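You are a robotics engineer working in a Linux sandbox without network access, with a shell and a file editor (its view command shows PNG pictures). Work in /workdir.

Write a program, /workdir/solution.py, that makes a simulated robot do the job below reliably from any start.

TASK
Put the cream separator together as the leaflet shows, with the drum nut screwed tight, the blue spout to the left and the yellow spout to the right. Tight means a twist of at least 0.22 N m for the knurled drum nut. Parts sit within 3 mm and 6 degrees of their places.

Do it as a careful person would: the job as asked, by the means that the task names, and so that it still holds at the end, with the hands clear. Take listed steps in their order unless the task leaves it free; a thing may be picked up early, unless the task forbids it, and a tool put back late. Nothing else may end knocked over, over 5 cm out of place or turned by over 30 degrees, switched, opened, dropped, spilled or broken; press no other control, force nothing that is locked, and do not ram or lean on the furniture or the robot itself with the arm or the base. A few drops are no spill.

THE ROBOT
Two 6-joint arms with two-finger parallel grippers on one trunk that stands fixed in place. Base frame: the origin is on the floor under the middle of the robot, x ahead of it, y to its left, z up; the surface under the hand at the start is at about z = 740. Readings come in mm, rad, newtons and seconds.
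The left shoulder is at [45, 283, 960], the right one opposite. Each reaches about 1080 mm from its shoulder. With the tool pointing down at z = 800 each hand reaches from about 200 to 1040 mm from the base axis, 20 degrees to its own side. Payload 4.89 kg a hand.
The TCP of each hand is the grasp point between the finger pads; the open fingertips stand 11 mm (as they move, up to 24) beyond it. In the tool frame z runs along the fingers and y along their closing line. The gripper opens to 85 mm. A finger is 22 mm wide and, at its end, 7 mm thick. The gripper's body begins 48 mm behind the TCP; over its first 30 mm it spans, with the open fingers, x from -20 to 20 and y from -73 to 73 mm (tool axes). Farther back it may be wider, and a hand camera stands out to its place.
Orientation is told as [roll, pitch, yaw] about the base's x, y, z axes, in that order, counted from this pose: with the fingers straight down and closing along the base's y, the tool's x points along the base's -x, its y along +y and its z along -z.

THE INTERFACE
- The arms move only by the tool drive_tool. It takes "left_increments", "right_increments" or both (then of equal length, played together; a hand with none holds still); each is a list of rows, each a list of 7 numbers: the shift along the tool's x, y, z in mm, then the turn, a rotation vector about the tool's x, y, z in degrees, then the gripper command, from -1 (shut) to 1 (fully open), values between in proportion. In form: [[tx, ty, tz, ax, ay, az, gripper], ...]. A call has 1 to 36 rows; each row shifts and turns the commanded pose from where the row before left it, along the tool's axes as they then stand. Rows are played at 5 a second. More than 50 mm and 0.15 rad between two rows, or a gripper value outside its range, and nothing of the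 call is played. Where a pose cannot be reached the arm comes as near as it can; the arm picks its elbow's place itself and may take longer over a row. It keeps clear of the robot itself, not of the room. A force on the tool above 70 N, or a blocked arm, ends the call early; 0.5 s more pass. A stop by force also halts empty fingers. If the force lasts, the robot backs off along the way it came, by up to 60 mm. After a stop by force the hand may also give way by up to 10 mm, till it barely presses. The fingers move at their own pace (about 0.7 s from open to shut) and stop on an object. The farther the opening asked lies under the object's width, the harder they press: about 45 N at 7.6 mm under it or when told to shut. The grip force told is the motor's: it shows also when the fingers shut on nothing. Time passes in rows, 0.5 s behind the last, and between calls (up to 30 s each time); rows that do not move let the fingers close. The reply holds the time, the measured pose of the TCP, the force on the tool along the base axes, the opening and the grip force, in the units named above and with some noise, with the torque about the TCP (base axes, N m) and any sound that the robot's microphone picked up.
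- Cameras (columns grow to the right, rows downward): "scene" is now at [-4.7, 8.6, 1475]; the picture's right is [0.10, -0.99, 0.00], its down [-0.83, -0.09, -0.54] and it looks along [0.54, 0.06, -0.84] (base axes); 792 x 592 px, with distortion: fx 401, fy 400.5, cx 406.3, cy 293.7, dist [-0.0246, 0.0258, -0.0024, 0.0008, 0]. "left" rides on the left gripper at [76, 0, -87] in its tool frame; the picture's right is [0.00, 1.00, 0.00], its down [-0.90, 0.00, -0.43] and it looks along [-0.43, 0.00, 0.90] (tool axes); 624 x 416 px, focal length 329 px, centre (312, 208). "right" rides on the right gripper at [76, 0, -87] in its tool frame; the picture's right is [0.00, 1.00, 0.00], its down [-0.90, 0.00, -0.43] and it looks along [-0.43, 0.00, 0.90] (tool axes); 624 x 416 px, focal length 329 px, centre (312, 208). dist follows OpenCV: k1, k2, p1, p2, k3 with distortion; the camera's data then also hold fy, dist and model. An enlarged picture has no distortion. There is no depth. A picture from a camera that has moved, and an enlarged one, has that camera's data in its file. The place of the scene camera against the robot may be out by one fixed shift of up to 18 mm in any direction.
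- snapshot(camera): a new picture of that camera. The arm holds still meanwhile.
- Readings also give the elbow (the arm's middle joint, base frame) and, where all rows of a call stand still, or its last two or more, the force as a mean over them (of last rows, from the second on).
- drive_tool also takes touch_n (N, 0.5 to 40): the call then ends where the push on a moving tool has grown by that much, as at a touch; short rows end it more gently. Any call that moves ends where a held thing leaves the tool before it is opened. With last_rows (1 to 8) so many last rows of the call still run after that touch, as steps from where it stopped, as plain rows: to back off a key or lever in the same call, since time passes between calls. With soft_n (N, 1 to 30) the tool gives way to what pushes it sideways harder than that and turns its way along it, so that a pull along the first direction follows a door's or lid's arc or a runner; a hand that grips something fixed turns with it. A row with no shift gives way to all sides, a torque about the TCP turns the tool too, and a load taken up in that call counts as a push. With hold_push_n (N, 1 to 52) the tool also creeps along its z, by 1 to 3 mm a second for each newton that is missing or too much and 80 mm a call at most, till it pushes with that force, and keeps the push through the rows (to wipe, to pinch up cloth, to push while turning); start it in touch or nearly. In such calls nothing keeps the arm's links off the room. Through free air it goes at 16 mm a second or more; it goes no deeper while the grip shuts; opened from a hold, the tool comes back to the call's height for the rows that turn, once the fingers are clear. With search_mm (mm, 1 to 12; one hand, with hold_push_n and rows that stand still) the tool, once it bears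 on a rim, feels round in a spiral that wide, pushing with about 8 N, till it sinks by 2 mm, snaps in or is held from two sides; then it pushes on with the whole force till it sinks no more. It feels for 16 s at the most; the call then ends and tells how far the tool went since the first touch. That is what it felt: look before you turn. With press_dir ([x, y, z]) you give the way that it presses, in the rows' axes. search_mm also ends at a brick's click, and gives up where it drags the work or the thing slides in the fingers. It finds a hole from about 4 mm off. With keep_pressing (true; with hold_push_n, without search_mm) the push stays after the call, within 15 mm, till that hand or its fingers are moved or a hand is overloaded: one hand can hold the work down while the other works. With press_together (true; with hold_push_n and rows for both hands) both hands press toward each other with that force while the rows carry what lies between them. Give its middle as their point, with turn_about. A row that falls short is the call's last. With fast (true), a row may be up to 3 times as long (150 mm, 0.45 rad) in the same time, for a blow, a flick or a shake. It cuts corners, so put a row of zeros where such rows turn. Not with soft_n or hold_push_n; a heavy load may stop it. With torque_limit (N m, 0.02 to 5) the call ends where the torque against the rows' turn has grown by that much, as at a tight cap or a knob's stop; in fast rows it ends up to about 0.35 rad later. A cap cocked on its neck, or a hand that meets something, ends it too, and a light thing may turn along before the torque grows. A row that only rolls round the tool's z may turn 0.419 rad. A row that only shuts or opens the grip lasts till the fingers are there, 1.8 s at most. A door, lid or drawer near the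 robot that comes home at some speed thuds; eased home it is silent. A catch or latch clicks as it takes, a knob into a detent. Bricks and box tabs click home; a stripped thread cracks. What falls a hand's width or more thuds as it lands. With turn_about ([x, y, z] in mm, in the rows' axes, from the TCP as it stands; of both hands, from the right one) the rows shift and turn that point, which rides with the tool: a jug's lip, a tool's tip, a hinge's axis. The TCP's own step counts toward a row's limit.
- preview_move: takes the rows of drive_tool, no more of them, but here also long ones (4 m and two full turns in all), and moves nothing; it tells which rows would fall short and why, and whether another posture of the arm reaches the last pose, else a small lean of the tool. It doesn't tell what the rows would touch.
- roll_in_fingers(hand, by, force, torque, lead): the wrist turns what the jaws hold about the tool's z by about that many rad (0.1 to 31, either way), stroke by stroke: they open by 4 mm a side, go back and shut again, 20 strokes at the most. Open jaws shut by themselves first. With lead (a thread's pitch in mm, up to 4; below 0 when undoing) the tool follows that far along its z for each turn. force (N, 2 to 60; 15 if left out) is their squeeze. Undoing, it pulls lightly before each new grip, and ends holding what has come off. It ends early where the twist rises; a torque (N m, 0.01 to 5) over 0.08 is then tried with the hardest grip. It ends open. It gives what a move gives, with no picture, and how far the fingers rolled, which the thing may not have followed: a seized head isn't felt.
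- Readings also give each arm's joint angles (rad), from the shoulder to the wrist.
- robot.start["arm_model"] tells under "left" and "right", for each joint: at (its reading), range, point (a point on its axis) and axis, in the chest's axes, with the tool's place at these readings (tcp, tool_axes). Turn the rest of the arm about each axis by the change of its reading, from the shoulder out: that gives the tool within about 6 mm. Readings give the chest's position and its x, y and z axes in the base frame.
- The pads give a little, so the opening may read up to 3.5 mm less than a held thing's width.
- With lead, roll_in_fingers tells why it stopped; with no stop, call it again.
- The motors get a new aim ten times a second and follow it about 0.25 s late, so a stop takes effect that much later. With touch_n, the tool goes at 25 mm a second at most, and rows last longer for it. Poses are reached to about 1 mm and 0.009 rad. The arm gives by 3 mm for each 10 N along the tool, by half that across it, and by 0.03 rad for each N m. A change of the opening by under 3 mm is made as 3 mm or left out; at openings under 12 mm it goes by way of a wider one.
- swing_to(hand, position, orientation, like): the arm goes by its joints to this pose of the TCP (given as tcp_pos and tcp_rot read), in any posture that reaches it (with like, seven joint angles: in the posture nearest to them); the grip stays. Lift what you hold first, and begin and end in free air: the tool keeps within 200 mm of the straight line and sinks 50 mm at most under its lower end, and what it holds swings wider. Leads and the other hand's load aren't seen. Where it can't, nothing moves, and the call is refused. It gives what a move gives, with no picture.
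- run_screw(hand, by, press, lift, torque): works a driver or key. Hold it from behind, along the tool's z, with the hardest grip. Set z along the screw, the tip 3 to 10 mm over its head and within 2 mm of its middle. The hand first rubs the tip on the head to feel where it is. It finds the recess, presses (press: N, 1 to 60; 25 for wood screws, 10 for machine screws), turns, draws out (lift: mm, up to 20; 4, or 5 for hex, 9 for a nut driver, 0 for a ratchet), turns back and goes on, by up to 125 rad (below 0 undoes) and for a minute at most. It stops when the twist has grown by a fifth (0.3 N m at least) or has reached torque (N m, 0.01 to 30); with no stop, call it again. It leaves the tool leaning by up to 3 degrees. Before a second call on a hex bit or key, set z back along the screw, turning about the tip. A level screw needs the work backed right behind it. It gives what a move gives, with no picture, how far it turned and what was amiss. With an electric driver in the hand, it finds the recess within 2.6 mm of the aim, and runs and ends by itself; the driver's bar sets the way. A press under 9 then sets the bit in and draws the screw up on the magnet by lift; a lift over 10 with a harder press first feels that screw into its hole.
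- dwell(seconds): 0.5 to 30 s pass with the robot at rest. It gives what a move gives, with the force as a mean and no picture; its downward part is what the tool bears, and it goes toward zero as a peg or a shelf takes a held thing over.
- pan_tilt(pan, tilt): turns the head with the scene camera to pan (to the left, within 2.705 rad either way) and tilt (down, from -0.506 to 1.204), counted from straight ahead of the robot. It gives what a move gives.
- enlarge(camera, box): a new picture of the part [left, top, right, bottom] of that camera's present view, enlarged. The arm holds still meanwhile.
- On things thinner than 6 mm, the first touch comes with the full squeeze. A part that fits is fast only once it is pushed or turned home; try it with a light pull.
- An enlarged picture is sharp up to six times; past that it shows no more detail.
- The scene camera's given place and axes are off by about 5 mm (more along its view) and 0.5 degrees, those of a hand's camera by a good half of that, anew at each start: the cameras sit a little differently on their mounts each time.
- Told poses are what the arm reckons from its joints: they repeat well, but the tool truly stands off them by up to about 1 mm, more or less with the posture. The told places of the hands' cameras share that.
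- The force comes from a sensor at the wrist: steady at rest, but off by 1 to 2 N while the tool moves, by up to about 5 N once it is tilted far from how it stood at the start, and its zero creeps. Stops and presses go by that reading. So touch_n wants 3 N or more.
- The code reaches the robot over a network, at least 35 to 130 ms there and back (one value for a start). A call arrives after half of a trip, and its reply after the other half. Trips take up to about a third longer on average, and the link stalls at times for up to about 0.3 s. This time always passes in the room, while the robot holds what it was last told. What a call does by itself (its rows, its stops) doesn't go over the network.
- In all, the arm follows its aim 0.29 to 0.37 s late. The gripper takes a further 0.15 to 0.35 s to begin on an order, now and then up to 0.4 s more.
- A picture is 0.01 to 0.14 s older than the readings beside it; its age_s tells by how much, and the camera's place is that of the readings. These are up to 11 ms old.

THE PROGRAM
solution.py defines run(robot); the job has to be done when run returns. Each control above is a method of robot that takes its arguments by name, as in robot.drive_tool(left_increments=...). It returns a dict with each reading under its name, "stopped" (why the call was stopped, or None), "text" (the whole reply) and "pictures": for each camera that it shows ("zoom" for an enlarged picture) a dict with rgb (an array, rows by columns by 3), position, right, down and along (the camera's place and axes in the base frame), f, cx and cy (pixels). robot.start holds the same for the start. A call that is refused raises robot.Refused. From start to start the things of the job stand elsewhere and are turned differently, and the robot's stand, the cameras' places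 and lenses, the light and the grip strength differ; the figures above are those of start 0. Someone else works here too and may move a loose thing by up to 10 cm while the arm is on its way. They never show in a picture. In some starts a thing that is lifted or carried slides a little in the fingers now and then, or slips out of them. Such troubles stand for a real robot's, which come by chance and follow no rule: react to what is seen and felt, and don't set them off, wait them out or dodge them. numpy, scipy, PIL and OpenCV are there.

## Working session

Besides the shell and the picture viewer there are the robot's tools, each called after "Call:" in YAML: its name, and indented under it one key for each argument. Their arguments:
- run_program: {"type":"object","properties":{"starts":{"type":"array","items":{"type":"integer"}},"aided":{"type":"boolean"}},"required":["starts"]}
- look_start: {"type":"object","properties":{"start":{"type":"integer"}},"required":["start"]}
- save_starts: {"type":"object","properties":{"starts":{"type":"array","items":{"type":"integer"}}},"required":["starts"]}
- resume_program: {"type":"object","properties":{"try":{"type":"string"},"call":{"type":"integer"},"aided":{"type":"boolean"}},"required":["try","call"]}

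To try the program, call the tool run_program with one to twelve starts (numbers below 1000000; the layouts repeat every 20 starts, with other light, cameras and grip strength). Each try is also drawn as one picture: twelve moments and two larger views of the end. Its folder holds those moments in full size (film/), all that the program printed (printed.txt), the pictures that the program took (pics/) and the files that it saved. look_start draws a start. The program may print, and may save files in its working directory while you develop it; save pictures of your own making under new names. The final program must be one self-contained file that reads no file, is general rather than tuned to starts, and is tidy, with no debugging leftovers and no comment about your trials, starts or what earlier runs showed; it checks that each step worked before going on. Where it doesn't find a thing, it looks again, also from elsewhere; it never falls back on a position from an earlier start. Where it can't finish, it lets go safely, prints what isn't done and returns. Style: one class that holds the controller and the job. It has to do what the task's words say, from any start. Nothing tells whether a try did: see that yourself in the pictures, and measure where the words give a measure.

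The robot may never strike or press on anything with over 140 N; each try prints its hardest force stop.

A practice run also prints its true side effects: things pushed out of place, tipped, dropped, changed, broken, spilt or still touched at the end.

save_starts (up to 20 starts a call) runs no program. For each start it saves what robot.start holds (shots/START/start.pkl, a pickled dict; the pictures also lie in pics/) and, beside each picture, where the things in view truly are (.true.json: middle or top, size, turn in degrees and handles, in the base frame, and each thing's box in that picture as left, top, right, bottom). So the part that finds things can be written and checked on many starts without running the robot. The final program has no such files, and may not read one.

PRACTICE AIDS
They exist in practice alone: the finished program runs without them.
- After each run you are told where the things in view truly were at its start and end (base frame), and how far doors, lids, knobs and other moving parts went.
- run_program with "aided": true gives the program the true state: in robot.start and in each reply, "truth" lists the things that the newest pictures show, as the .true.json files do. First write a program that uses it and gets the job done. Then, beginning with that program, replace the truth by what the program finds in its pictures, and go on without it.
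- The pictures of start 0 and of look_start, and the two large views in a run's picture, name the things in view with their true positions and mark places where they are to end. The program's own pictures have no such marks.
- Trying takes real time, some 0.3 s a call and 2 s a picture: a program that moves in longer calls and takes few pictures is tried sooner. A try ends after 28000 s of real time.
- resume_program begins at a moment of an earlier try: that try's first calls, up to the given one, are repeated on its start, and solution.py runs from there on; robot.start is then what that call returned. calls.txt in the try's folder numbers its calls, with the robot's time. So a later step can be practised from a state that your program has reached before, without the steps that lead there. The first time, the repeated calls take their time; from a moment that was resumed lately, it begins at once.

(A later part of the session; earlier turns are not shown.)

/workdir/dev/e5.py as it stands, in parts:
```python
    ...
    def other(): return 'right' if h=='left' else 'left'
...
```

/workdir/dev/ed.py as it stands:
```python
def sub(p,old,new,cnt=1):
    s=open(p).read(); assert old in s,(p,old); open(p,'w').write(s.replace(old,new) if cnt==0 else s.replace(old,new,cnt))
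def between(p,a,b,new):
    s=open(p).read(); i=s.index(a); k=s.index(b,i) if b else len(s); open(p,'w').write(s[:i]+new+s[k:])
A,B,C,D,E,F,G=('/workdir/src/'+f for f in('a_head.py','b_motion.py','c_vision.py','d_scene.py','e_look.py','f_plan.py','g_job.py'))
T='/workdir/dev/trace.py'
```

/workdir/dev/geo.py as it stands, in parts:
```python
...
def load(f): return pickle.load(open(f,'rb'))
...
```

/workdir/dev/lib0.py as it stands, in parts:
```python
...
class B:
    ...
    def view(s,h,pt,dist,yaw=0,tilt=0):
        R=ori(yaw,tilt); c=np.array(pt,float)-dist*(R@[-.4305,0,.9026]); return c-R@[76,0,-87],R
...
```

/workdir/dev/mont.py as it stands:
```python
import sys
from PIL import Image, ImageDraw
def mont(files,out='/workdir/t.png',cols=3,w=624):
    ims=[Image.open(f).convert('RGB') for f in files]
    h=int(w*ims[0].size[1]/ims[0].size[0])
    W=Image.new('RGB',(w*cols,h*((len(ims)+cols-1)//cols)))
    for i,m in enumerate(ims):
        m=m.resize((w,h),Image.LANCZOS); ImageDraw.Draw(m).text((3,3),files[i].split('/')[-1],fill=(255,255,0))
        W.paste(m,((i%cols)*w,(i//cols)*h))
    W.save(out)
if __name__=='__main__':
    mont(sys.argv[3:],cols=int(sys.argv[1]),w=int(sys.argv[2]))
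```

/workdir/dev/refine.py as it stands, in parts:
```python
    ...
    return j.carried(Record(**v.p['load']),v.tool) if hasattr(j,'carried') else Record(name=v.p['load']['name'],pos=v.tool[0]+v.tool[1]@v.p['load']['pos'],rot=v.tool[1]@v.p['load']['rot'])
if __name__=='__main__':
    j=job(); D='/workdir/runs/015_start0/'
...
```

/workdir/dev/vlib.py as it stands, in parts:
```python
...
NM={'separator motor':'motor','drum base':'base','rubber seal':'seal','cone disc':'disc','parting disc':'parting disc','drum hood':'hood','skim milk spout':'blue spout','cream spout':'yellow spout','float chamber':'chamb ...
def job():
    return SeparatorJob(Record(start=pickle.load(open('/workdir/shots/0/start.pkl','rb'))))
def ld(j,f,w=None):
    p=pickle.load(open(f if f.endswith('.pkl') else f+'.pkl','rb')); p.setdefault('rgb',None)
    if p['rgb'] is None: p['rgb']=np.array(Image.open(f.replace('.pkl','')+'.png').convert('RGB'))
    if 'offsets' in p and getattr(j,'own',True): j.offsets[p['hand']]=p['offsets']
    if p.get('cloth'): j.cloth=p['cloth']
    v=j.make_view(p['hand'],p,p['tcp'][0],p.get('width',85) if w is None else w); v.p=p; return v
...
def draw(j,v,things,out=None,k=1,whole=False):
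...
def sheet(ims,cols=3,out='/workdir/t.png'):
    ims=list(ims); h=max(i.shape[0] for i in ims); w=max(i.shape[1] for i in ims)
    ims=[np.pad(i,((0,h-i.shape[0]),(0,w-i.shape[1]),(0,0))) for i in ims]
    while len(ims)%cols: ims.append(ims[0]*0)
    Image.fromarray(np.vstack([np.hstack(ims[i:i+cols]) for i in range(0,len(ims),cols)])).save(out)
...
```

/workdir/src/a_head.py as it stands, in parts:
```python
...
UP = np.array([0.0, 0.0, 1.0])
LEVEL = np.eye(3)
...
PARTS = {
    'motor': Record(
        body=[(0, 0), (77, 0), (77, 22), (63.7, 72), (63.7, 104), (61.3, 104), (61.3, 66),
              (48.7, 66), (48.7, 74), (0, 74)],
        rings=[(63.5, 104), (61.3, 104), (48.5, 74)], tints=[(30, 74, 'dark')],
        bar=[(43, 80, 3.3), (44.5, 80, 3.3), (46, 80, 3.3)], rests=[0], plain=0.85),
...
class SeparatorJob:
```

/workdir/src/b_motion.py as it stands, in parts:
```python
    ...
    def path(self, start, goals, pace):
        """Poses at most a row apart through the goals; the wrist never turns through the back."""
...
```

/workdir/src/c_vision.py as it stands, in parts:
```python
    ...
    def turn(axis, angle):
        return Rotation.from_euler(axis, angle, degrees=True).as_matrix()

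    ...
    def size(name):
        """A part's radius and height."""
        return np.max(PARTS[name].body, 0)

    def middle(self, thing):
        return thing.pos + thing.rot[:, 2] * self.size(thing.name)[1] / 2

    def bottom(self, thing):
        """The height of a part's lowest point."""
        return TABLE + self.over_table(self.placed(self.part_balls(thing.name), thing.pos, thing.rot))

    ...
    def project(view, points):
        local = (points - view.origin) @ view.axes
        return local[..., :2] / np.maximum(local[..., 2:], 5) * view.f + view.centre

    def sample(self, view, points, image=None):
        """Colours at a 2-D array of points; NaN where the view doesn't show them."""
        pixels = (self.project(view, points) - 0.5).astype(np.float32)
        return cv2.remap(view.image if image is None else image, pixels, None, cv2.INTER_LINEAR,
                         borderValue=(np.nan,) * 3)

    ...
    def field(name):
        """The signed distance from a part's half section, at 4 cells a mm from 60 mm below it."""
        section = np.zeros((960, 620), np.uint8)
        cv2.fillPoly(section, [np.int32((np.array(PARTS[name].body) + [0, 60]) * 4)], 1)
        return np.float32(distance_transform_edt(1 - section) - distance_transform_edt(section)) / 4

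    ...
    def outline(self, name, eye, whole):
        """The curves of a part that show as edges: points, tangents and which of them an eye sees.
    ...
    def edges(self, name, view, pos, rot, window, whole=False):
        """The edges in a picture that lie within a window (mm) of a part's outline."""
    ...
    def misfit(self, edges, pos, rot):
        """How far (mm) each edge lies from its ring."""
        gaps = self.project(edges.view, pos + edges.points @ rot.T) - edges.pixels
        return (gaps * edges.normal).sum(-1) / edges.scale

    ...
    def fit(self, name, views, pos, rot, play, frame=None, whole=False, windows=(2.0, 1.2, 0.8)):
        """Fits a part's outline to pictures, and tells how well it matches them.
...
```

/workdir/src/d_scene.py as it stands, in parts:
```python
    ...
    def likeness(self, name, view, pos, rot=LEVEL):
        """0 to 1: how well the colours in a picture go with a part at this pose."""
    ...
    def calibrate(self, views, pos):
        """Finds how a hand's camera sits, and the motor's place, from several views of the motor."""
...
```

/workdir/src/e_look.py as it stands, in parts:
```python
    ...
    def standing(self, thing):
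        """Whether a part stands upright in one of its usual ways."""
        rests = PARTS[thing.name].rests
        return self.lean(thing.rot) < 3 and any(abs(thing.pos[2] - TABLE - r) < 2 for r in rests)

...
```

```bash
cd /workdir/runs/023_start0 && cut -c1-230 log.txt | grep -v -E "grip \[|examine|recognise" | head -70; python3 ../../dev/mont.py 6 312 v039* v04[0-9]*.png v05[0-6]*.png 2>&1 | tail -1; python3 ../../dev/mont.py 6 312 v0{39,40,41,42,43,44,45,46,47,48,49,50,51,52,53,54,55,56}*.png
```

```text
[34s c29]   calibrate [<views>, [468.8 101.6 740. ]] -> [[-1.3 -0.8 -0.4  0.5  0.2  5.2], [469.9 100.1 740. ], 0.11]  
[58s c45]   calibrate [<views>, [468.8 101.6 740. ]] -> [[-0.5 -2.4  3.2 -2.1 -0.  -1.9], [470.6 100.4 740. ], 0.11]  
[58s c45]   find_motor [0] -> <views> <motor [470.2 100.2 740. ] h-89.9 l0.0 m1.29>| true-est [-0.2 -0.2  0. ] yaw-90.0 tilt0{'left': array([470. , 100.1]), 'right': array([470.7, 100.4])} cpu4.8
[58s c45]   take_stock  -> None seal(272,176)1.38 disc(611,94)1.33 disc(613,-257)1.33 disc(609,-107)1.33 disc(459,-134)1.32 blue(311,399)1.32 disc(471,-226)1.30 yell(299,-242)1.29 cham(584,265)1.28 disc(560,-359)1.28 floa(426,423)
[58s c45] tip disc 140 None
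[58s c45] tip disc 117 None
[58s c45] tip parting disc 140 None
[75s c47] tip float 100 <way yaw-60 lean60 hold t-60 w44 [-13.1   0.   20.6] out0>
[82s c49]   locate  -> <float [426.4 423.5 740.1] h0.0 l0.0 m0.95> | true-est [ 0.6 -0.5 -0.1] yaw-173.0 tilt0 v019_locate_float 
[86s c51]   feel free at [431.7 413.6 761.4] vs goal [-0.3 -0.1 -0.3] F[1.3, -2.2, 0.5] w60.5
[86s c52]   gauge m0.99 d_in_tool [-1.1  0.2  1.5] [-0. -0. -0.] | true-est [ 0.9 -1.3  1.6] yaw-173.0 tilt0 v020_gauge_float
[98s c56]   feel touch at [437.7 275.7 771.2] vs goal [0.6 0.  6.2] F[0.0, 0.1, -0.4] w44.0
[102s c58]   set_down  -> None  
[107s c60] tip nut 90 <way yaw120 lean45 hold t-45 w37.4 [-11.9   0.   22.9] out0>
[114s c62]   locate  -> <nut [331.8  56.6 739.9] h0.0 l0.0 m0.99>  v021_locate_nut 
[119s c64]   feel free at [328.2  62.6 764.3] vs goal [ 0.2 -0.7 -0.3] F[-0.3, -0.2, -1.3] w53.2
[119s c65]   gauge m0.82 d_in_tool [-0.3  0.5  0.8] [ 0. -0. -0.]  v022_gauge_nut
[129s c69]   feel touch at [528.4 -70.2 765.5] vs goal [-0.3 -0.1  6.1] F[0.7, 1.2, 1.6] w36.8
[133s c71]   set_down  -> None  
[139s c73] tip stopper 90 <way yaw45 lean30 hold t30 w22 [38.   0.  91.2] out0>
[144s c75]   locate  -> <stopper [279.4 263.2 745.7] h0.0 l0.0 m1.25>  v023_locate_stopper 
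[149s c77]   feel free at [270.9 254.  843.1] vs goal [ 0.5 -0.3 -0.6] F[-0.6, -2.7, 1.5] w38.5
[149s c78]   gauge m0.49 d_in_tool [-0.5 -0.9  2.4] [ 0. -0.  0.]  v024_gauge_stopper
[162s c82]   feel touch at [386.1 578.1 763.6] vs goal [-0.5 -0.5  6.4] F[-0.1, -2.0, 0.6] w21.5
[166s c84]   set_down  -> None  
[173s c86] tip hood 118 <way yaw-75 lean45 hold t45 w77 [21.3  0.  37.4] out0>
[178s c88]   locate  -> <hood [ 444.5 -322.7  739.5] h0.0 l0.0 m0.83> | true-est [-1.5  0.7  0.5] yaw-89.0 tilt0 v025_locate_hood 
[183s c90]   feel free at [ 442.1 -311.9  780.8] vs goal [ 0.6 -0.2 -0.2] F[-0.3, -0.6, -1.5] w84.8
[183s c91]   gauge m0.75 d_in_tool [-0.3 -0.1  0.4] [-0. -0.  0.] | true-est [-1.5  1.2  0.5] yaw-89.0 tilt0 v026_gauge_hood
[196s c95]   feel touch at [ 421.3 -375.4  789.2] vs goal [ 0.4 -0.1  6.7] F[-0.3, 0.8, 1.2] w76.8
[200s c97]   set_down  -> None  
[200s c98]    preview right hand would fall short: row 7 (row 7: the arm would meet the robot's body; short by 14.0 mm and 0.0 rad; another posture of the arm reaches the last pose)
[200s c99] tip base 108 <way yaw-0 lean45 hold t45 w24 [49.5  0.  62.6] out0>
[206s c101]   locate  -> <base [296.1 -91.7 739.8] h96.1 l0.0 m0.88> | true-est [-1.1 -0.3 -0.3] yaw-84.0 tilt0 v027_locate_base 
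[211s c103]   feel free at [287.1 -91.5 818.6] vs goal [ 0.3  0.2 -0.4] F[-0.1, 0.1, -1.0] w40.5
[211s c104]   gauge m0.73 d_in_tool [-0.6 -0.1  0.9] [-0. -0. -0.] | true-est [-2.1 -0.2 -0. ] yaw-84.0 tilt0 v028_gauge_base
[223s c108]   feel touch at [331.2 -72.8 771. ] vs goal [0.3 0.3 5.7] F[0.1, 1.1, -1.4] w23.5
[227s c110]   set_down  -> None  
[227s c111]    preview right hand would fall short: row 4, 5, 6, 7, 8, 9, 10, 11 (row 4: the arm would meet the other arm; short by 107.0 mm and 0.541 rad; another posture of the arm reaches the last pose)
[227s c112]    preview right hand would fall short: row 4, 5, 6, 7, 8, 9, 10, 11 (row 4: the arm would meet the other arm; short by 108.0 mm and 0.541 rad; another posture of the arm reaches the last pose)
[227s c113]    preview right hand would fall short: row 4, 5, 6, 7, 8, 9, 10, 11 (row 4: the arm would meet the other arm; short by 109.0 mm and 0.541 rad; another posture of the arm reaches the last pose)
[237s c115] tip chamber 123 <way yaw-60 lean60 hold t60 w57.5 [36.3  0.  39.6] out0>
[243s c117]   locate  -> <chamber [583.3 267.3 740.1] h0.0 l0.0 m0.81> | true-est [ 0.7 -1.3 -0.1] yaw-5.0 tilt0 v029_locate_chamber 
[248s c119]   feel free at [575.1 281.5 790.9] vs goal [-0.2  0.2 -0.4] F[-0.1, -0.7, -0.7] w73.2
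[248s c120]   gauge m0.56 d_in_tool [-1.9 -0.3  0.6] [ 0.  0. -0.] | true-est [ 0.2  0.2 -1.4] yaw-5.0 tilt0 v030_gauge_chamber
[260s c124]   feel touch at [587.2 260.2 785.3] vs goal [ 0.6 -0.1  7.1] F[1.2, -2.7, 2.4] w56.8
[264s c126]   set_down  -> None  
[291s c149] truth [{'name': 'float', 'centre': [436.0, 259.0, 762.0], 'size': [44.0, 44.0, 24.0], 'yaw': -165.0, 'tilt': 90, 'foot_top_z': [731.0, 793.0]}]
[309s c159] truth []
[325s c169] truth []
[342s c179] truth [{'name': 'drum hood', 'centre': [420.0, -385.0, 777.0], 'size': [78.0, 78.0, 92.0], 'yaw': 166.0, 'tilt': 118, 'foot_top_z': [719.0, 835.0]}]
[355s c188] truth [{'name': 'drum base', 'centre': [318.0, -56.0, 768.0], 'size': [94.0, 94.0, 119.0], 'yaw': -152.0, 'tilt': 108, 'foot_top_z': [697.0, 840.0]}]
[371s c198] truth [{'name': 'float chamber', 'centre': [580.0, 286.0, 781.0], 'size': [128.0, 128.0, 62.0], 'yaw': 36.0, 'tilt': 124, 'foot_top_z': [690.0, 872.0]}]
[384s c211] end
PIL.UnidentifiedImageError: cannot identify image file 'v039_examine_float.pkl'
```

View /workdir/t.png

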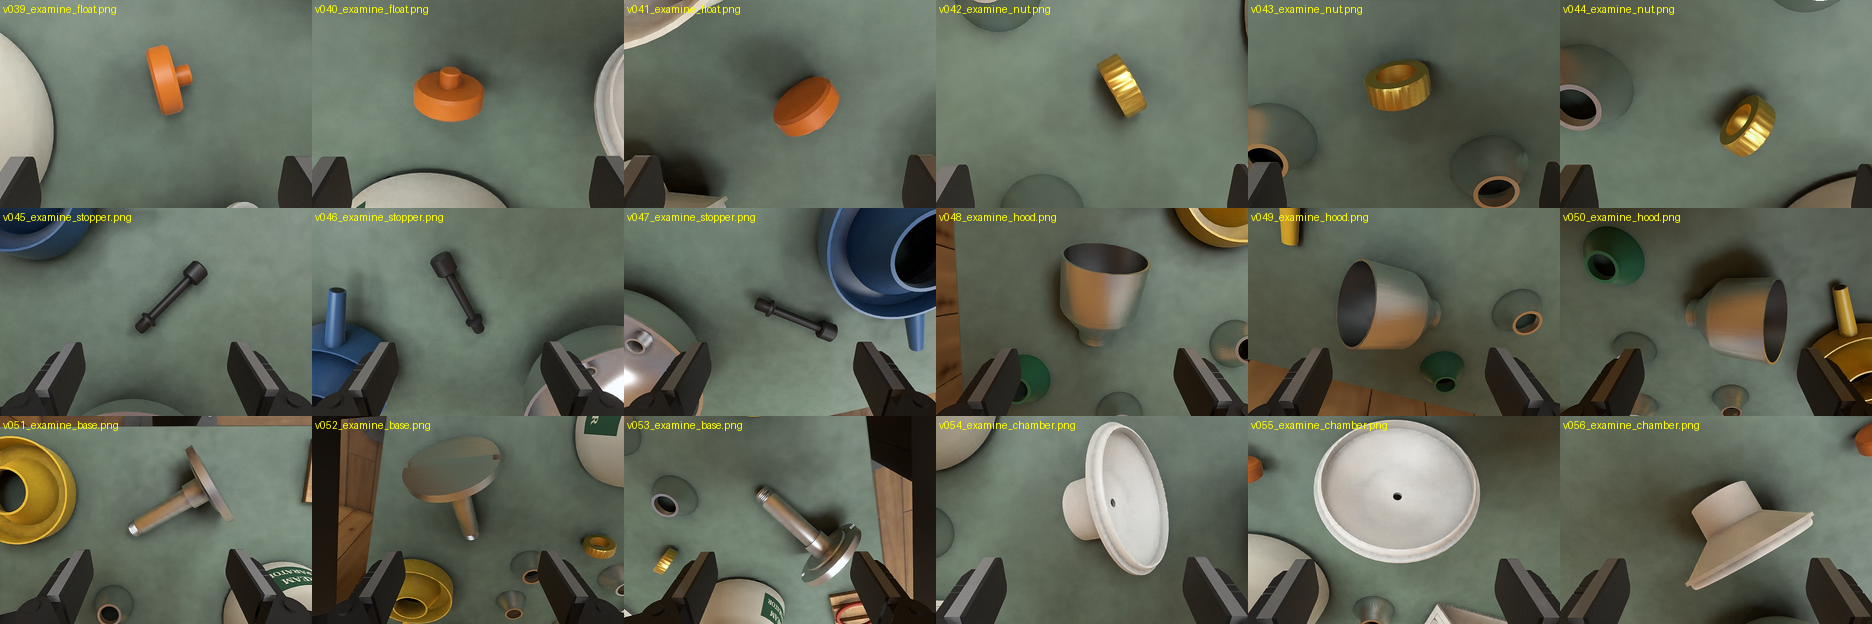

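```bash
cd /workdir/runs/023_start0 && python3 - <<'E'
import pickle,glob
for f in sorted(glob.glob('v0[0-3]*.pkl')):
    p=pickle.load(open(f,'rb'))
    b=[t for t in p['truth'] if 'skim' in t['name']]
    if b: print(f,b[0]['centre'],b[0]['yaw'])
E
sed -n '56,85p' calls.txt | cut -c1-150; ls film
```

```text
v001_survey_.pkl [310.0, 429.0, 777.0] 93.0
v002_survey_.pkl [310.0, 429.0, 777.0] 93.0
v003_survey_.pkl [310.0, 429.0, 777.0] 93.0
v004_survey_.pkl [310.0, 429.0, 777.0] 93.0
v005_survey_.pkl [310.0, 429.0, 777.0] 93.0
v006_survey_.pkl [310.0, 429.0, 777.0] 93.0
v007_survey_.pkl [310.0, 429.0, 777.0] 93.0
v008_survey_.pkl [310.0, 429.0, 777.0] 93.0
v009_find_motor_.pkl [310.0, 429.0, 777.0] 93.0
v010_find_motor_.pkl [310.0, 429.0, 777.0] 93.0
v011_find_motor_.pkl [310.0, 429.0, 777.0] 93.0
v012_find_motor_.pkl [310.0, 429.0, 777.0] 93.0
v013_find_motor_.pkl [310.0, 429.0, 777.0] 93.0
v014_find_motor_.pkl [310.0, 429.0, 777.0] 93.0
v015_find_motor_.pkl [310.0, 429.0, 777.0] 93.0
v016_find_motor_.pkl [310.0, 429.0, 777.0] 93.0
v017_find_motor_.pkl [310.0, 429.0, 777.0] 93.0
v018_find_motor_.pkl [310.0, 429.0, 777.0] 93.0
v019_locate_float.pkl [310.0, 429.0, 777.0] 93.0
v020_gauge_float.pkl [310.0, 429.0, 777.0] 93.0
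v021_locate_nut.pkl [310.0, 429.0, 777.0] 93.0
v022_gauge_nut.pkl [310.0, 429.0, 777.0] 93.0
v023_locate_stopper.pkl [310.0, 429.0, 777.0] 93.0
v024_gauge_stopper.pkl [310.0, 429.0, 777.0] 93.0
v025_locate_hood.pkl [310.0, 429.0, 777.0] 93.0
v026_gauge_hood.pkl [310.0, 429.0, 777.0] 93.0
v027_locate_base.pkl [310.0, 429.0, 777.0] 93.0
v028_gauge_base.pkl [310.0, 429.0, 777.0] 93.0
v029_locate_chamber.pkl [310.0, 429.0, 777.0] 93.0
v030_gauge_chamber.pkl [310.0, 429.0, 777.0] 93.0
v031_survey_.pkl [310.0, 429.0, 777.0] 93.0
v032_survey_.pkl [310.0, 429.0, 777.0] 93.0
v033_survey_.pkl [310.0, 429.0, 777.0] 93.0
v034_survey_.pkl [310.0, 429.0, 777.0] 93.0
v035_survey_.pkl [310.0, 429.0, 777.0] 93.0
v036_survey_.pkl [310.0, 429.0, 777.0] 93.0
v037_survey_.pkl [310.0, 429.0, 777.0] 93.0
v038_survey_.pkl [310.0, 429.0, 777.0] 93.0
v039_examine_float.pkl [310.0, 429.0, 777.0] 93.0
56 97.7 s drive_tool
57 99.1 s drive_tool
58 101.8 s drive_tool
59 107.1 s drive_tool
60 107.2 s preview_move
61 114.1 s drive_tool
62 114.2 s enlarge
63 115.9 s drive_tool
64 118.8 s drive_tool
65 118.9 s enlarge
66 120.7 s drive_tool
67 122.4 s drive_tool
68 126.3 s drive_tool
69 129.0 s drive_tool
70 130.5 s drive_tool
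71 133.0 s drive_tool
72 139.3 s drive_tool
73 139.3 s preview_move
74 144.1 s drive_tool
75 144.1 s enlarge
76 145.9 s drive_tool
77 149.0 s drive_tool
78 149.1 s enlarge
79 151.1 s drive_tool
80 152.8 s drive_tool
81 158.9 s drive_tool
82 161.5 s drive_tool
83 162.9 s drive_tool
84 165.6 s drive_tool
85 172.8 s drive_tool
00_0s.png
01_19s.png
02_43s.png
03_75s.png
04_95s.png
05_121s.png
06_159s.png
07_193s.png
08_237s.png
09_279s.png
10_330s.png
11_384s.png
```

View /workdir/runs/023_start0/film.png

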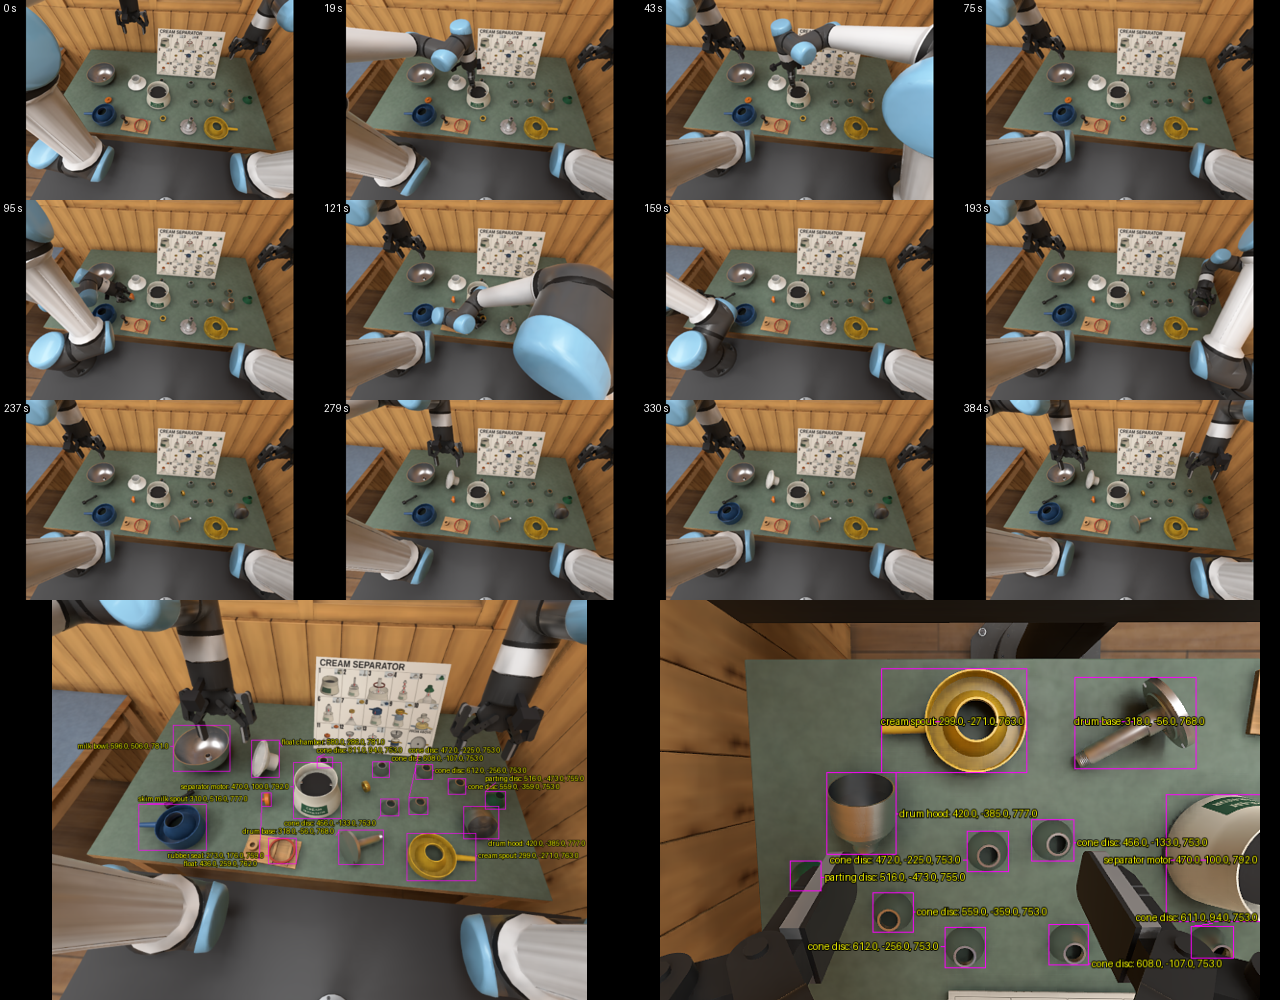

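```bash
cd /workdir && cat > /tmp/e.py <<'E'
import sys; sys.path.insert(0,'dev')
from ed import *
between(D,"    def scan(","    def calibrate(",'''    def matcher(self, name, view, point, places):
        """A function that rates, for a part's rotation, each of the places for its middle."""
        shrink = max(max(self.size(name)) / 45, 0.8) * view.f / np.linalg.norm(point - view.origin)
        image = cv2.resize(view.image, None, fx=1 / shrink, fy=1 / shrink,
                           interpolation=cv2.INTER_AREA)
        gy, gx = np.gradient(image, axis=(0, 1))
        xx, yy, xy = (gx * gx).sum(-1), (gy * gy).sum(-1), (gx * gy).sum(-1)
        directions = np.nan_to_num((xx - yy + 2j * xy) / (xx + yy + 40))
        spectrum = np.fft.fft2(gaussian_filter(directions, 1.0))

        def cells(pixels):
            return tuple((np.round(pixels / shrink).astype(int) % spectrum.shape[::-1]).T[::-1])

        def rate(rot):
            pos = point - rot[:, 2] * self.size(name)[1] / 2
            points, tangents, shown = self.outline(name, (view.origin - pos) @ rot, True)
            pixels, ahead = (self.project(view, pos + curve[shown] @ rot.T)
                             for curve in (points, points + 0.01 * tangents))
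            pattern = np.zeros(spectrum.shape, complex)
            pattern[cells(pixels - shrink / 2)] = -np.exp(2j * np.angle((ahead - pixels) @ [1, 1j]))
            match = np.fft.ifft2(spectrum * np.conj(np.fft.fft2(pattern))).real
            return match[shifts] / max(np.count_nonzero(pattern), 1) ** 0.7

        shifts = cells(self.project(view, places) - self.project(view, point))
        return rate

    def scan(self, name, views, point, reach):
        """The poses near a point in which a part, whichever way up, matches pictures best."""
        lines = [np.arange(-half, half, max(max(self.size(name)) / 40, 1.5)) for half in reach]
        places = point + np.stack(np.meshgrid(*lines), -1).reshape(-1, 3)
        matchers = [self.matcher(name, view, point, places) for view in views]
        options, best = [], []
        for lean in range(0, 181, 12):
            for bearing in np.linspace(0, 360, int(30 * np.sin(np.radians(lean))) + 1, False):
                rot = self.turn('z', bearing) @ self.turn('y', lean)
                match = sum(rate(rot) for rate in matchers)
                pos = places[match.argmax()] - rot[:, 2] * self.size(name)[1] / 2
                options.append(Record(name=name, pos=pos, rot=rot, match=match.max()))
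        for option in sorted(options, key=lambda option: -option.match):
            if all(option.rot[:, 2] @ other.rot[:, 2] < 0.94 for other in best):
                best.append(option)
        return best[:6]

    def recognise(self, name, views, point):
        """The pose of a part that lies anyhow near a point, from several close pictures."""
        point = self.middle(self.scan(name, views, point, (45, 45, 30))[0])
        fits = []
        for seen in self.scan(name, views, point, (25, 25, 20)):
            for play, windows in ((6, (5.0, 3.0, 2.0)), (2, (2.0, 1.2, 0.8))):
                seen = self.fit(name, views, seen.pos, seen.rot, [play] * 6,
                                (self.middle(seen), LEVEL), True, windows)
            fits.append(seen)
        print([(round(self.lean(s.rot)),round(float(s.match),2)) for s in fits])
        return max(fits, key=lambda seen: seen.match)

''')
between(E,"    def recognise(","    def standing(","")
E
python3 /tmp/e.py; cat > dev/t25.py <<'E'
import sys; sys.path.insert(0,'dev')
from vlib import *
import re
run=sys.argv[1]; j=job(); ims=[]
fs=sorted(glob.glob(f'runs/{run}/v*_examine_*.pkl'))
pts=[np.array(m.split(),float) for m in re.findall(r'recognise \[[a-z ]+, <views>, \[([^\]]+)\]',open(f'runs/{run}/log.txt').read())]
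for k,point in enumerate(pts):
    if len(sys.argv)>2 and str(k) not in sys.argv[2:]: continue
    V=[ld(j,f) for f in fs[3*k:3*k+3]]; name=fs[3*k].split('examine_')[1][:-4].replace('-',' '); t=time.time()
    s=j.recognise(name,V,point); a=s.rot[:,2]
    print(k,name,j.middle(s),f'lean {j.lean(s.rot):.1f} bearing {np.degrees(np.arctan2(a[1],a[0])):.1f} bottom {j.bottom(s):.1f} m {s.match:.2f} like',[round(float(j.likeness(name,v,s.pos,s.rot)),1) for v in V],f'{time.time()-t:.0f}s',[(x['centre'],x['tilt']) for x in V[0].p['truth'] or [] if NM.get(x['name'])==name and x['tilt']>3])
    for v in V:
        im=draw(j,v,[s],whole=True); u=j.project(v,j.middle(s)).astype(int).clip([156,130],[468,286]); ims.append(im[u[1]-130:u[1]+130,u[0]-156:u[0]+156])
sheet(ims,6)
E
python3 dev/t25.py 023_start0
```

```text
[(90, 1.01), (90, 0.78), (144, 0.4), (163, 0.36), (22, 0.3), (52, 0.42)]
0 float [436.52 259.31 761.87] lean 89.9 bearing 104.4 bottom 740.0 m 1.01 like [0.0, 0.8, 0.0] 9s [([436.0, 259.0, 762.0], 90)]
[(89, 0.72), (90, 0.69), (13, 0.35), (21, 0.42), (34, 0.46), (26, 0.4)]
1 nut [519.76 -54.76 757.72] lean 89.4 bearing 120.4 bottom 739.1 m 0.72 like [0.0, 0.8, 0.0] 8s []
[(88, 0.54), (96, 0.39), (88, 0.55), (78, 0.45), (120, 0.47), (117, 0.4)]
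2 stopper [419.08 543.56 748.99] lean 87.7 bearing 135.5 bottom 736.9 m 0.55 like [1.0, 0.9, 1.0] 14s []
[(118, 0.84), (132, 0.35), (25, 0.34), (109, 0.31), (167, 0.29), (155, 0.29)]
3 hood [ 420.43 -385.24  776.12] lean 117.9 bearing -6.6 bottom 739.6 m 0.84 like [1.0, 1.0, 1.0] 13s [([420.0, -385.0, 777.0], 118)]
[(108, 0.75), (82, 0.35), (60, 0.34), (131, 0.38), (49, 0.33), (107, 0.34)]
4 base [318.56 -56.06 767.53] lean 108.5 bearing -58.0 bottom 738.3 m 0.75 like [0.0, 0.0, 1.0] 12s [([318.0, -56.0, 768.0], 108)]
[(123, 0.61), (146, 0.29), (113, 0.36), (165, 0.34), (132, 0.33), (36, 0.32)]
5 chamber [580.15 285.04 780.37] lean 123.5 bearing -74.4 bottom 739.5 m 0.61 like [0.0, 0.0, 0.3] 11s [([580.0, 286.0, 781.0], 124)]<string>:862: RuntimeWarning: invalid value encountered in divide
```

View /workdir/t.png

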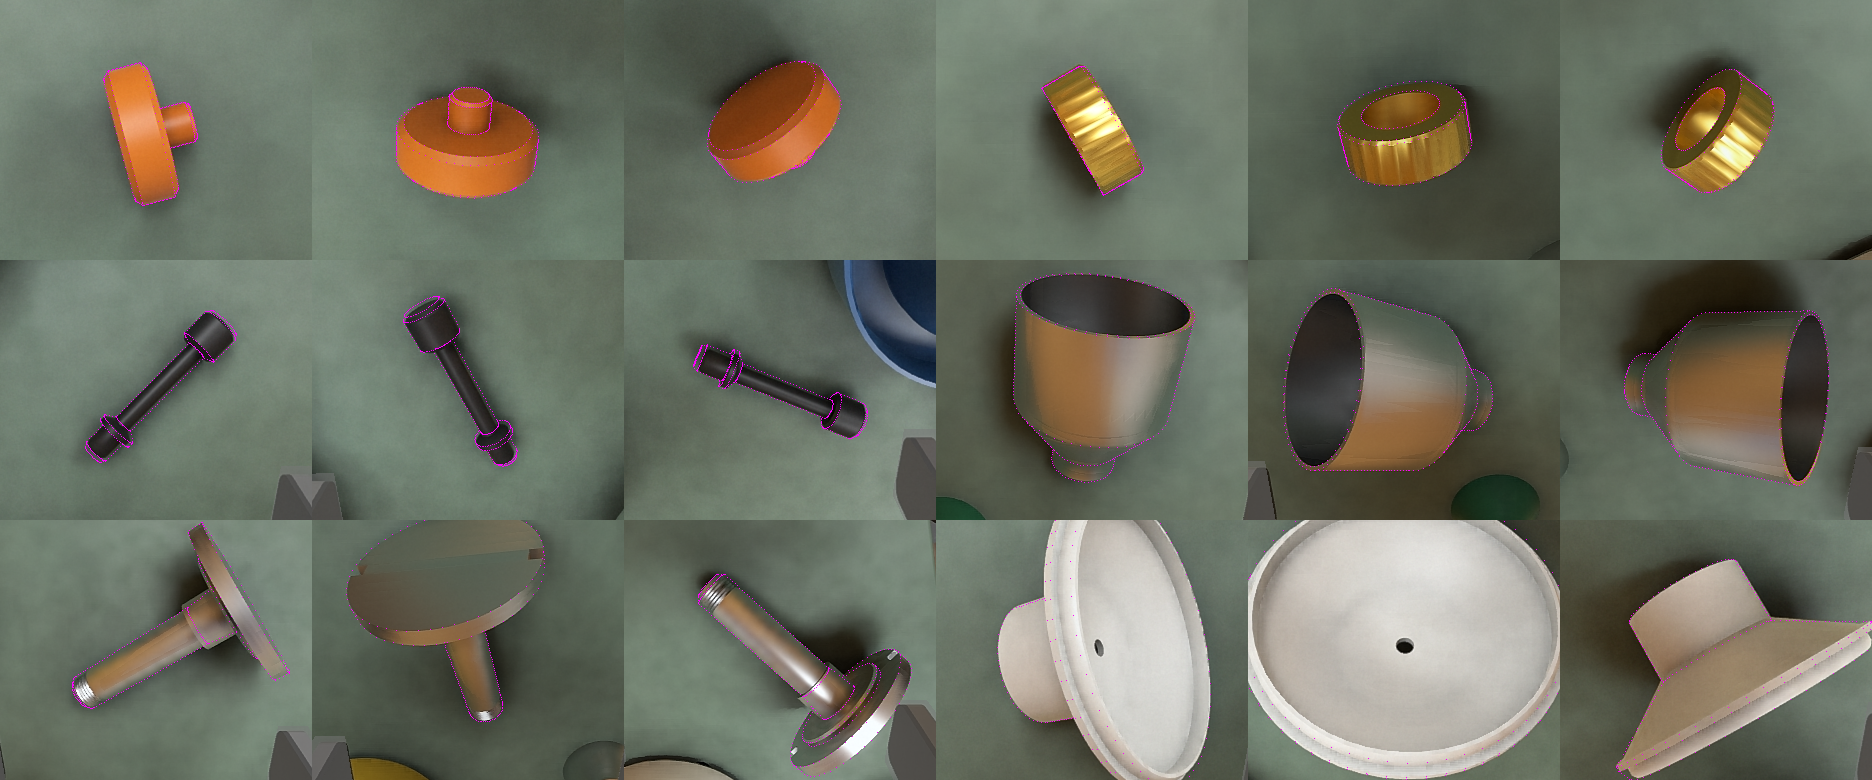

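```bash
cd /workdir && cat > dev/t26.py <<'E'
# refine body vertices from multi-view pictures
import sys; sys.path.insert(0,'dev')
from vlib import *
import re
def refine(j,name,V,s,rounds=4):
    for it in range(rounds):
        SeparatorJob.field.cache_clear()
        s=j.fit(name,V,s.pos,s.rot,[2]*6,(j.middle(s),LEVEL),True)
        body=np.array(PARTS[name].body,float); E=[]
        for v in V:
            e=j.edges(name,v,s.pos,s.rot,1.2,True); rz=np.c_[np.hypot(*e.points[:,:2].T),e.points[:,2]]
            W=np.zeros((len(rz),len(body))); best=np.full(len(rz),9.)
            for i in range(len(body)):
                a,b=body[i],body[(i+1)%len(body)]; t=np.clip((rz-a)@(b-a)/((b-a)@(b-a)),0,1); d=np.linalg.norm(a+t[:,None]*(b-a)-rz,axis=1)
                m=d<best-1e-6; best[m]=d[m]; W[m]=0; W[m,i]=1-t[m]; W[m,(i+1)%len(body)]=t[m]
            E.append((e,e.points.copy(),W))
        def res(x):
            d=x.reshape(-1,2); out=[]
            for e,P,W in E:
                dd=W@d; u=P*[1,1,0]/np.maximum(np.hypot(*P[:,:2].T),1e-6)[:,None]
                e.points=P+u*dd[:,:1]+UP*dd[:,1:]; out.append(j.misfit(e,s.pos,s.rot)*e.weight)
            return np.concatenate(out+[x*0.7])
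        d=least_squares(res,np.zeros(body.size),loss='soft_l1',f_scale=.2).x.reshape(-1,2)
        PARTS[name].body=[tuple(p) for p in (body+d*(body[:,:1]>0)).round(1).tolist()]
    print(name,f'm{s.match:.2f} lean{j.lean(s.rot):.1f} bottom',j.bottom(s),PARTS[name].body); return s
if __name__=='__main__':
  j=job(); fs=sorted(glob.glob('runs/023_start0/v*_examine_*.pkl')); ims=[]
  PARTS['stopper'].body=[(0,1),(6,1),(7.3,3),(7.3,16),(11,16),(11,19),(5,24),(5,80),(11,82),(11,98),(9.3,100),(0,100)]
  PARTS['base'].body=[(0,0),(47,0),(47,8),(32,8),(32,11),(14,11),(14,29),(11.5,30),(11.5,104),(10,106),(10,118),(9.3,119),(0,119)]
  for k,name,mid,lean,b in((2,'stopper',[419.08,543.56,750.5],90,135.5),(4,'base',[318.56,-56.06,767.53],108.5,-58),(3,'hood',[420.43,-385.24,776.12],118,-6.6),(1,'nut',[519.76,-54.76,757.72],89.4,120.4),(5,'chamber',[580.15,285.04,780.37],123.5,-74.4)):
    V=[ld(j,f) for f in fs[3*k:3*k+3]]; rot=j.turn('z',b)@j.turn('y',lean)
    s=refine(j,name,V,Record(name=name,pos=mid-rot[:,2]*j.size(name)[1]/2,rot=rot))
    if name in('stopper','base','chamber'):
      v=min(V,key=lambda v:abs((v.origin-j.middle(s))@s.rot[:,2])); a=s.rot[:,2]; u=np.cross(a,v.origin-s.pos); u/=np.linalg.norm(u); R=j.size(name)[0]+5 if name!='base' else 30; k=6 if name!='chamber' else 5
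      zs,rs=np.arange(-8,125,1/k),np.arange(-R,R,1/k); im=np.nan_to_num(j.sample(v,s.pos+zs[None,:,None]*a+rs[:,None,None]*u)).astype(np.uint8).copy()
      im=cv2.convertScaleAbs(im,alpha=1.6 if name=='stopper' else 1)
      for sg in(1,-1): cv2.polylines(im,[np.int32([((z+8)*k,(R+sg*r)*k) for r,z in PARTS[name].body])],False,(255,0,255),1) if sg>0 else 0
      for z in range(0,121,10): cv2.line(im,((z+8)*k,0),((z+8)*k,10),(255,255,0),1)
      ims.append(im)
  sheet([np.vstack(ims[:2]),ims[2]],2)
E
python3 dev/t26.py
```

```text
stopper m0.85 lean88.7 bottom 739.648336313639 [(0.0, 1.0), (4.1, 1.0), (5.9, 2.8), (7.1, 17.0), (9.7, 17.4), (10.1, 17.8), (4.9, 23.6), (4.7, 80.3), (10.8, 82.1), (10.7, 97.4), (8.8, 99.1), (0.0, 100.0)]
base m0.96 lean108.4 bottom 739.6902911360331 [(0.0, 0.0), (46.7, 0.0), (46.7, 8.0), (31.2, 7.5), (32.2, 10.4), (14.8, 11.7), (15.1, 29.0), (12.1, 31.3), (11.7, 105.3), (11.2, 105.5), (9.5, 118.4), (9.1, 118.5), (0.0, 119.0)]
hood m0.96 lean117.9 bottom 739.5820975793189 [(36.7, 0.1), (38.7, 0.5), (38.8, 50.9), (18.0, 79.2), (16.8, 90.8), (16.9, 90.7), (12.3, 92.0), (12.3, 80.0), (37.0, 50.0)]
nut m0.86 lean89.5 bottom 738.5067494079786 [(11.6, -0.0), (18.7, -0.0), (18.7, 13.5), (18.1, 13.7), (11.4, 13.3)]
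chamber m0.80 lean123.8 bottom 739.5806930937313 [(0.0, 0.0), (60.0, 0.3), (63.8, 5.8), (63.5, 8.8), (29.0, 30.8), (28.8, 61.5), (27.1, 62.1), (26.7, 33.0), (0.0, 33.0)]
```

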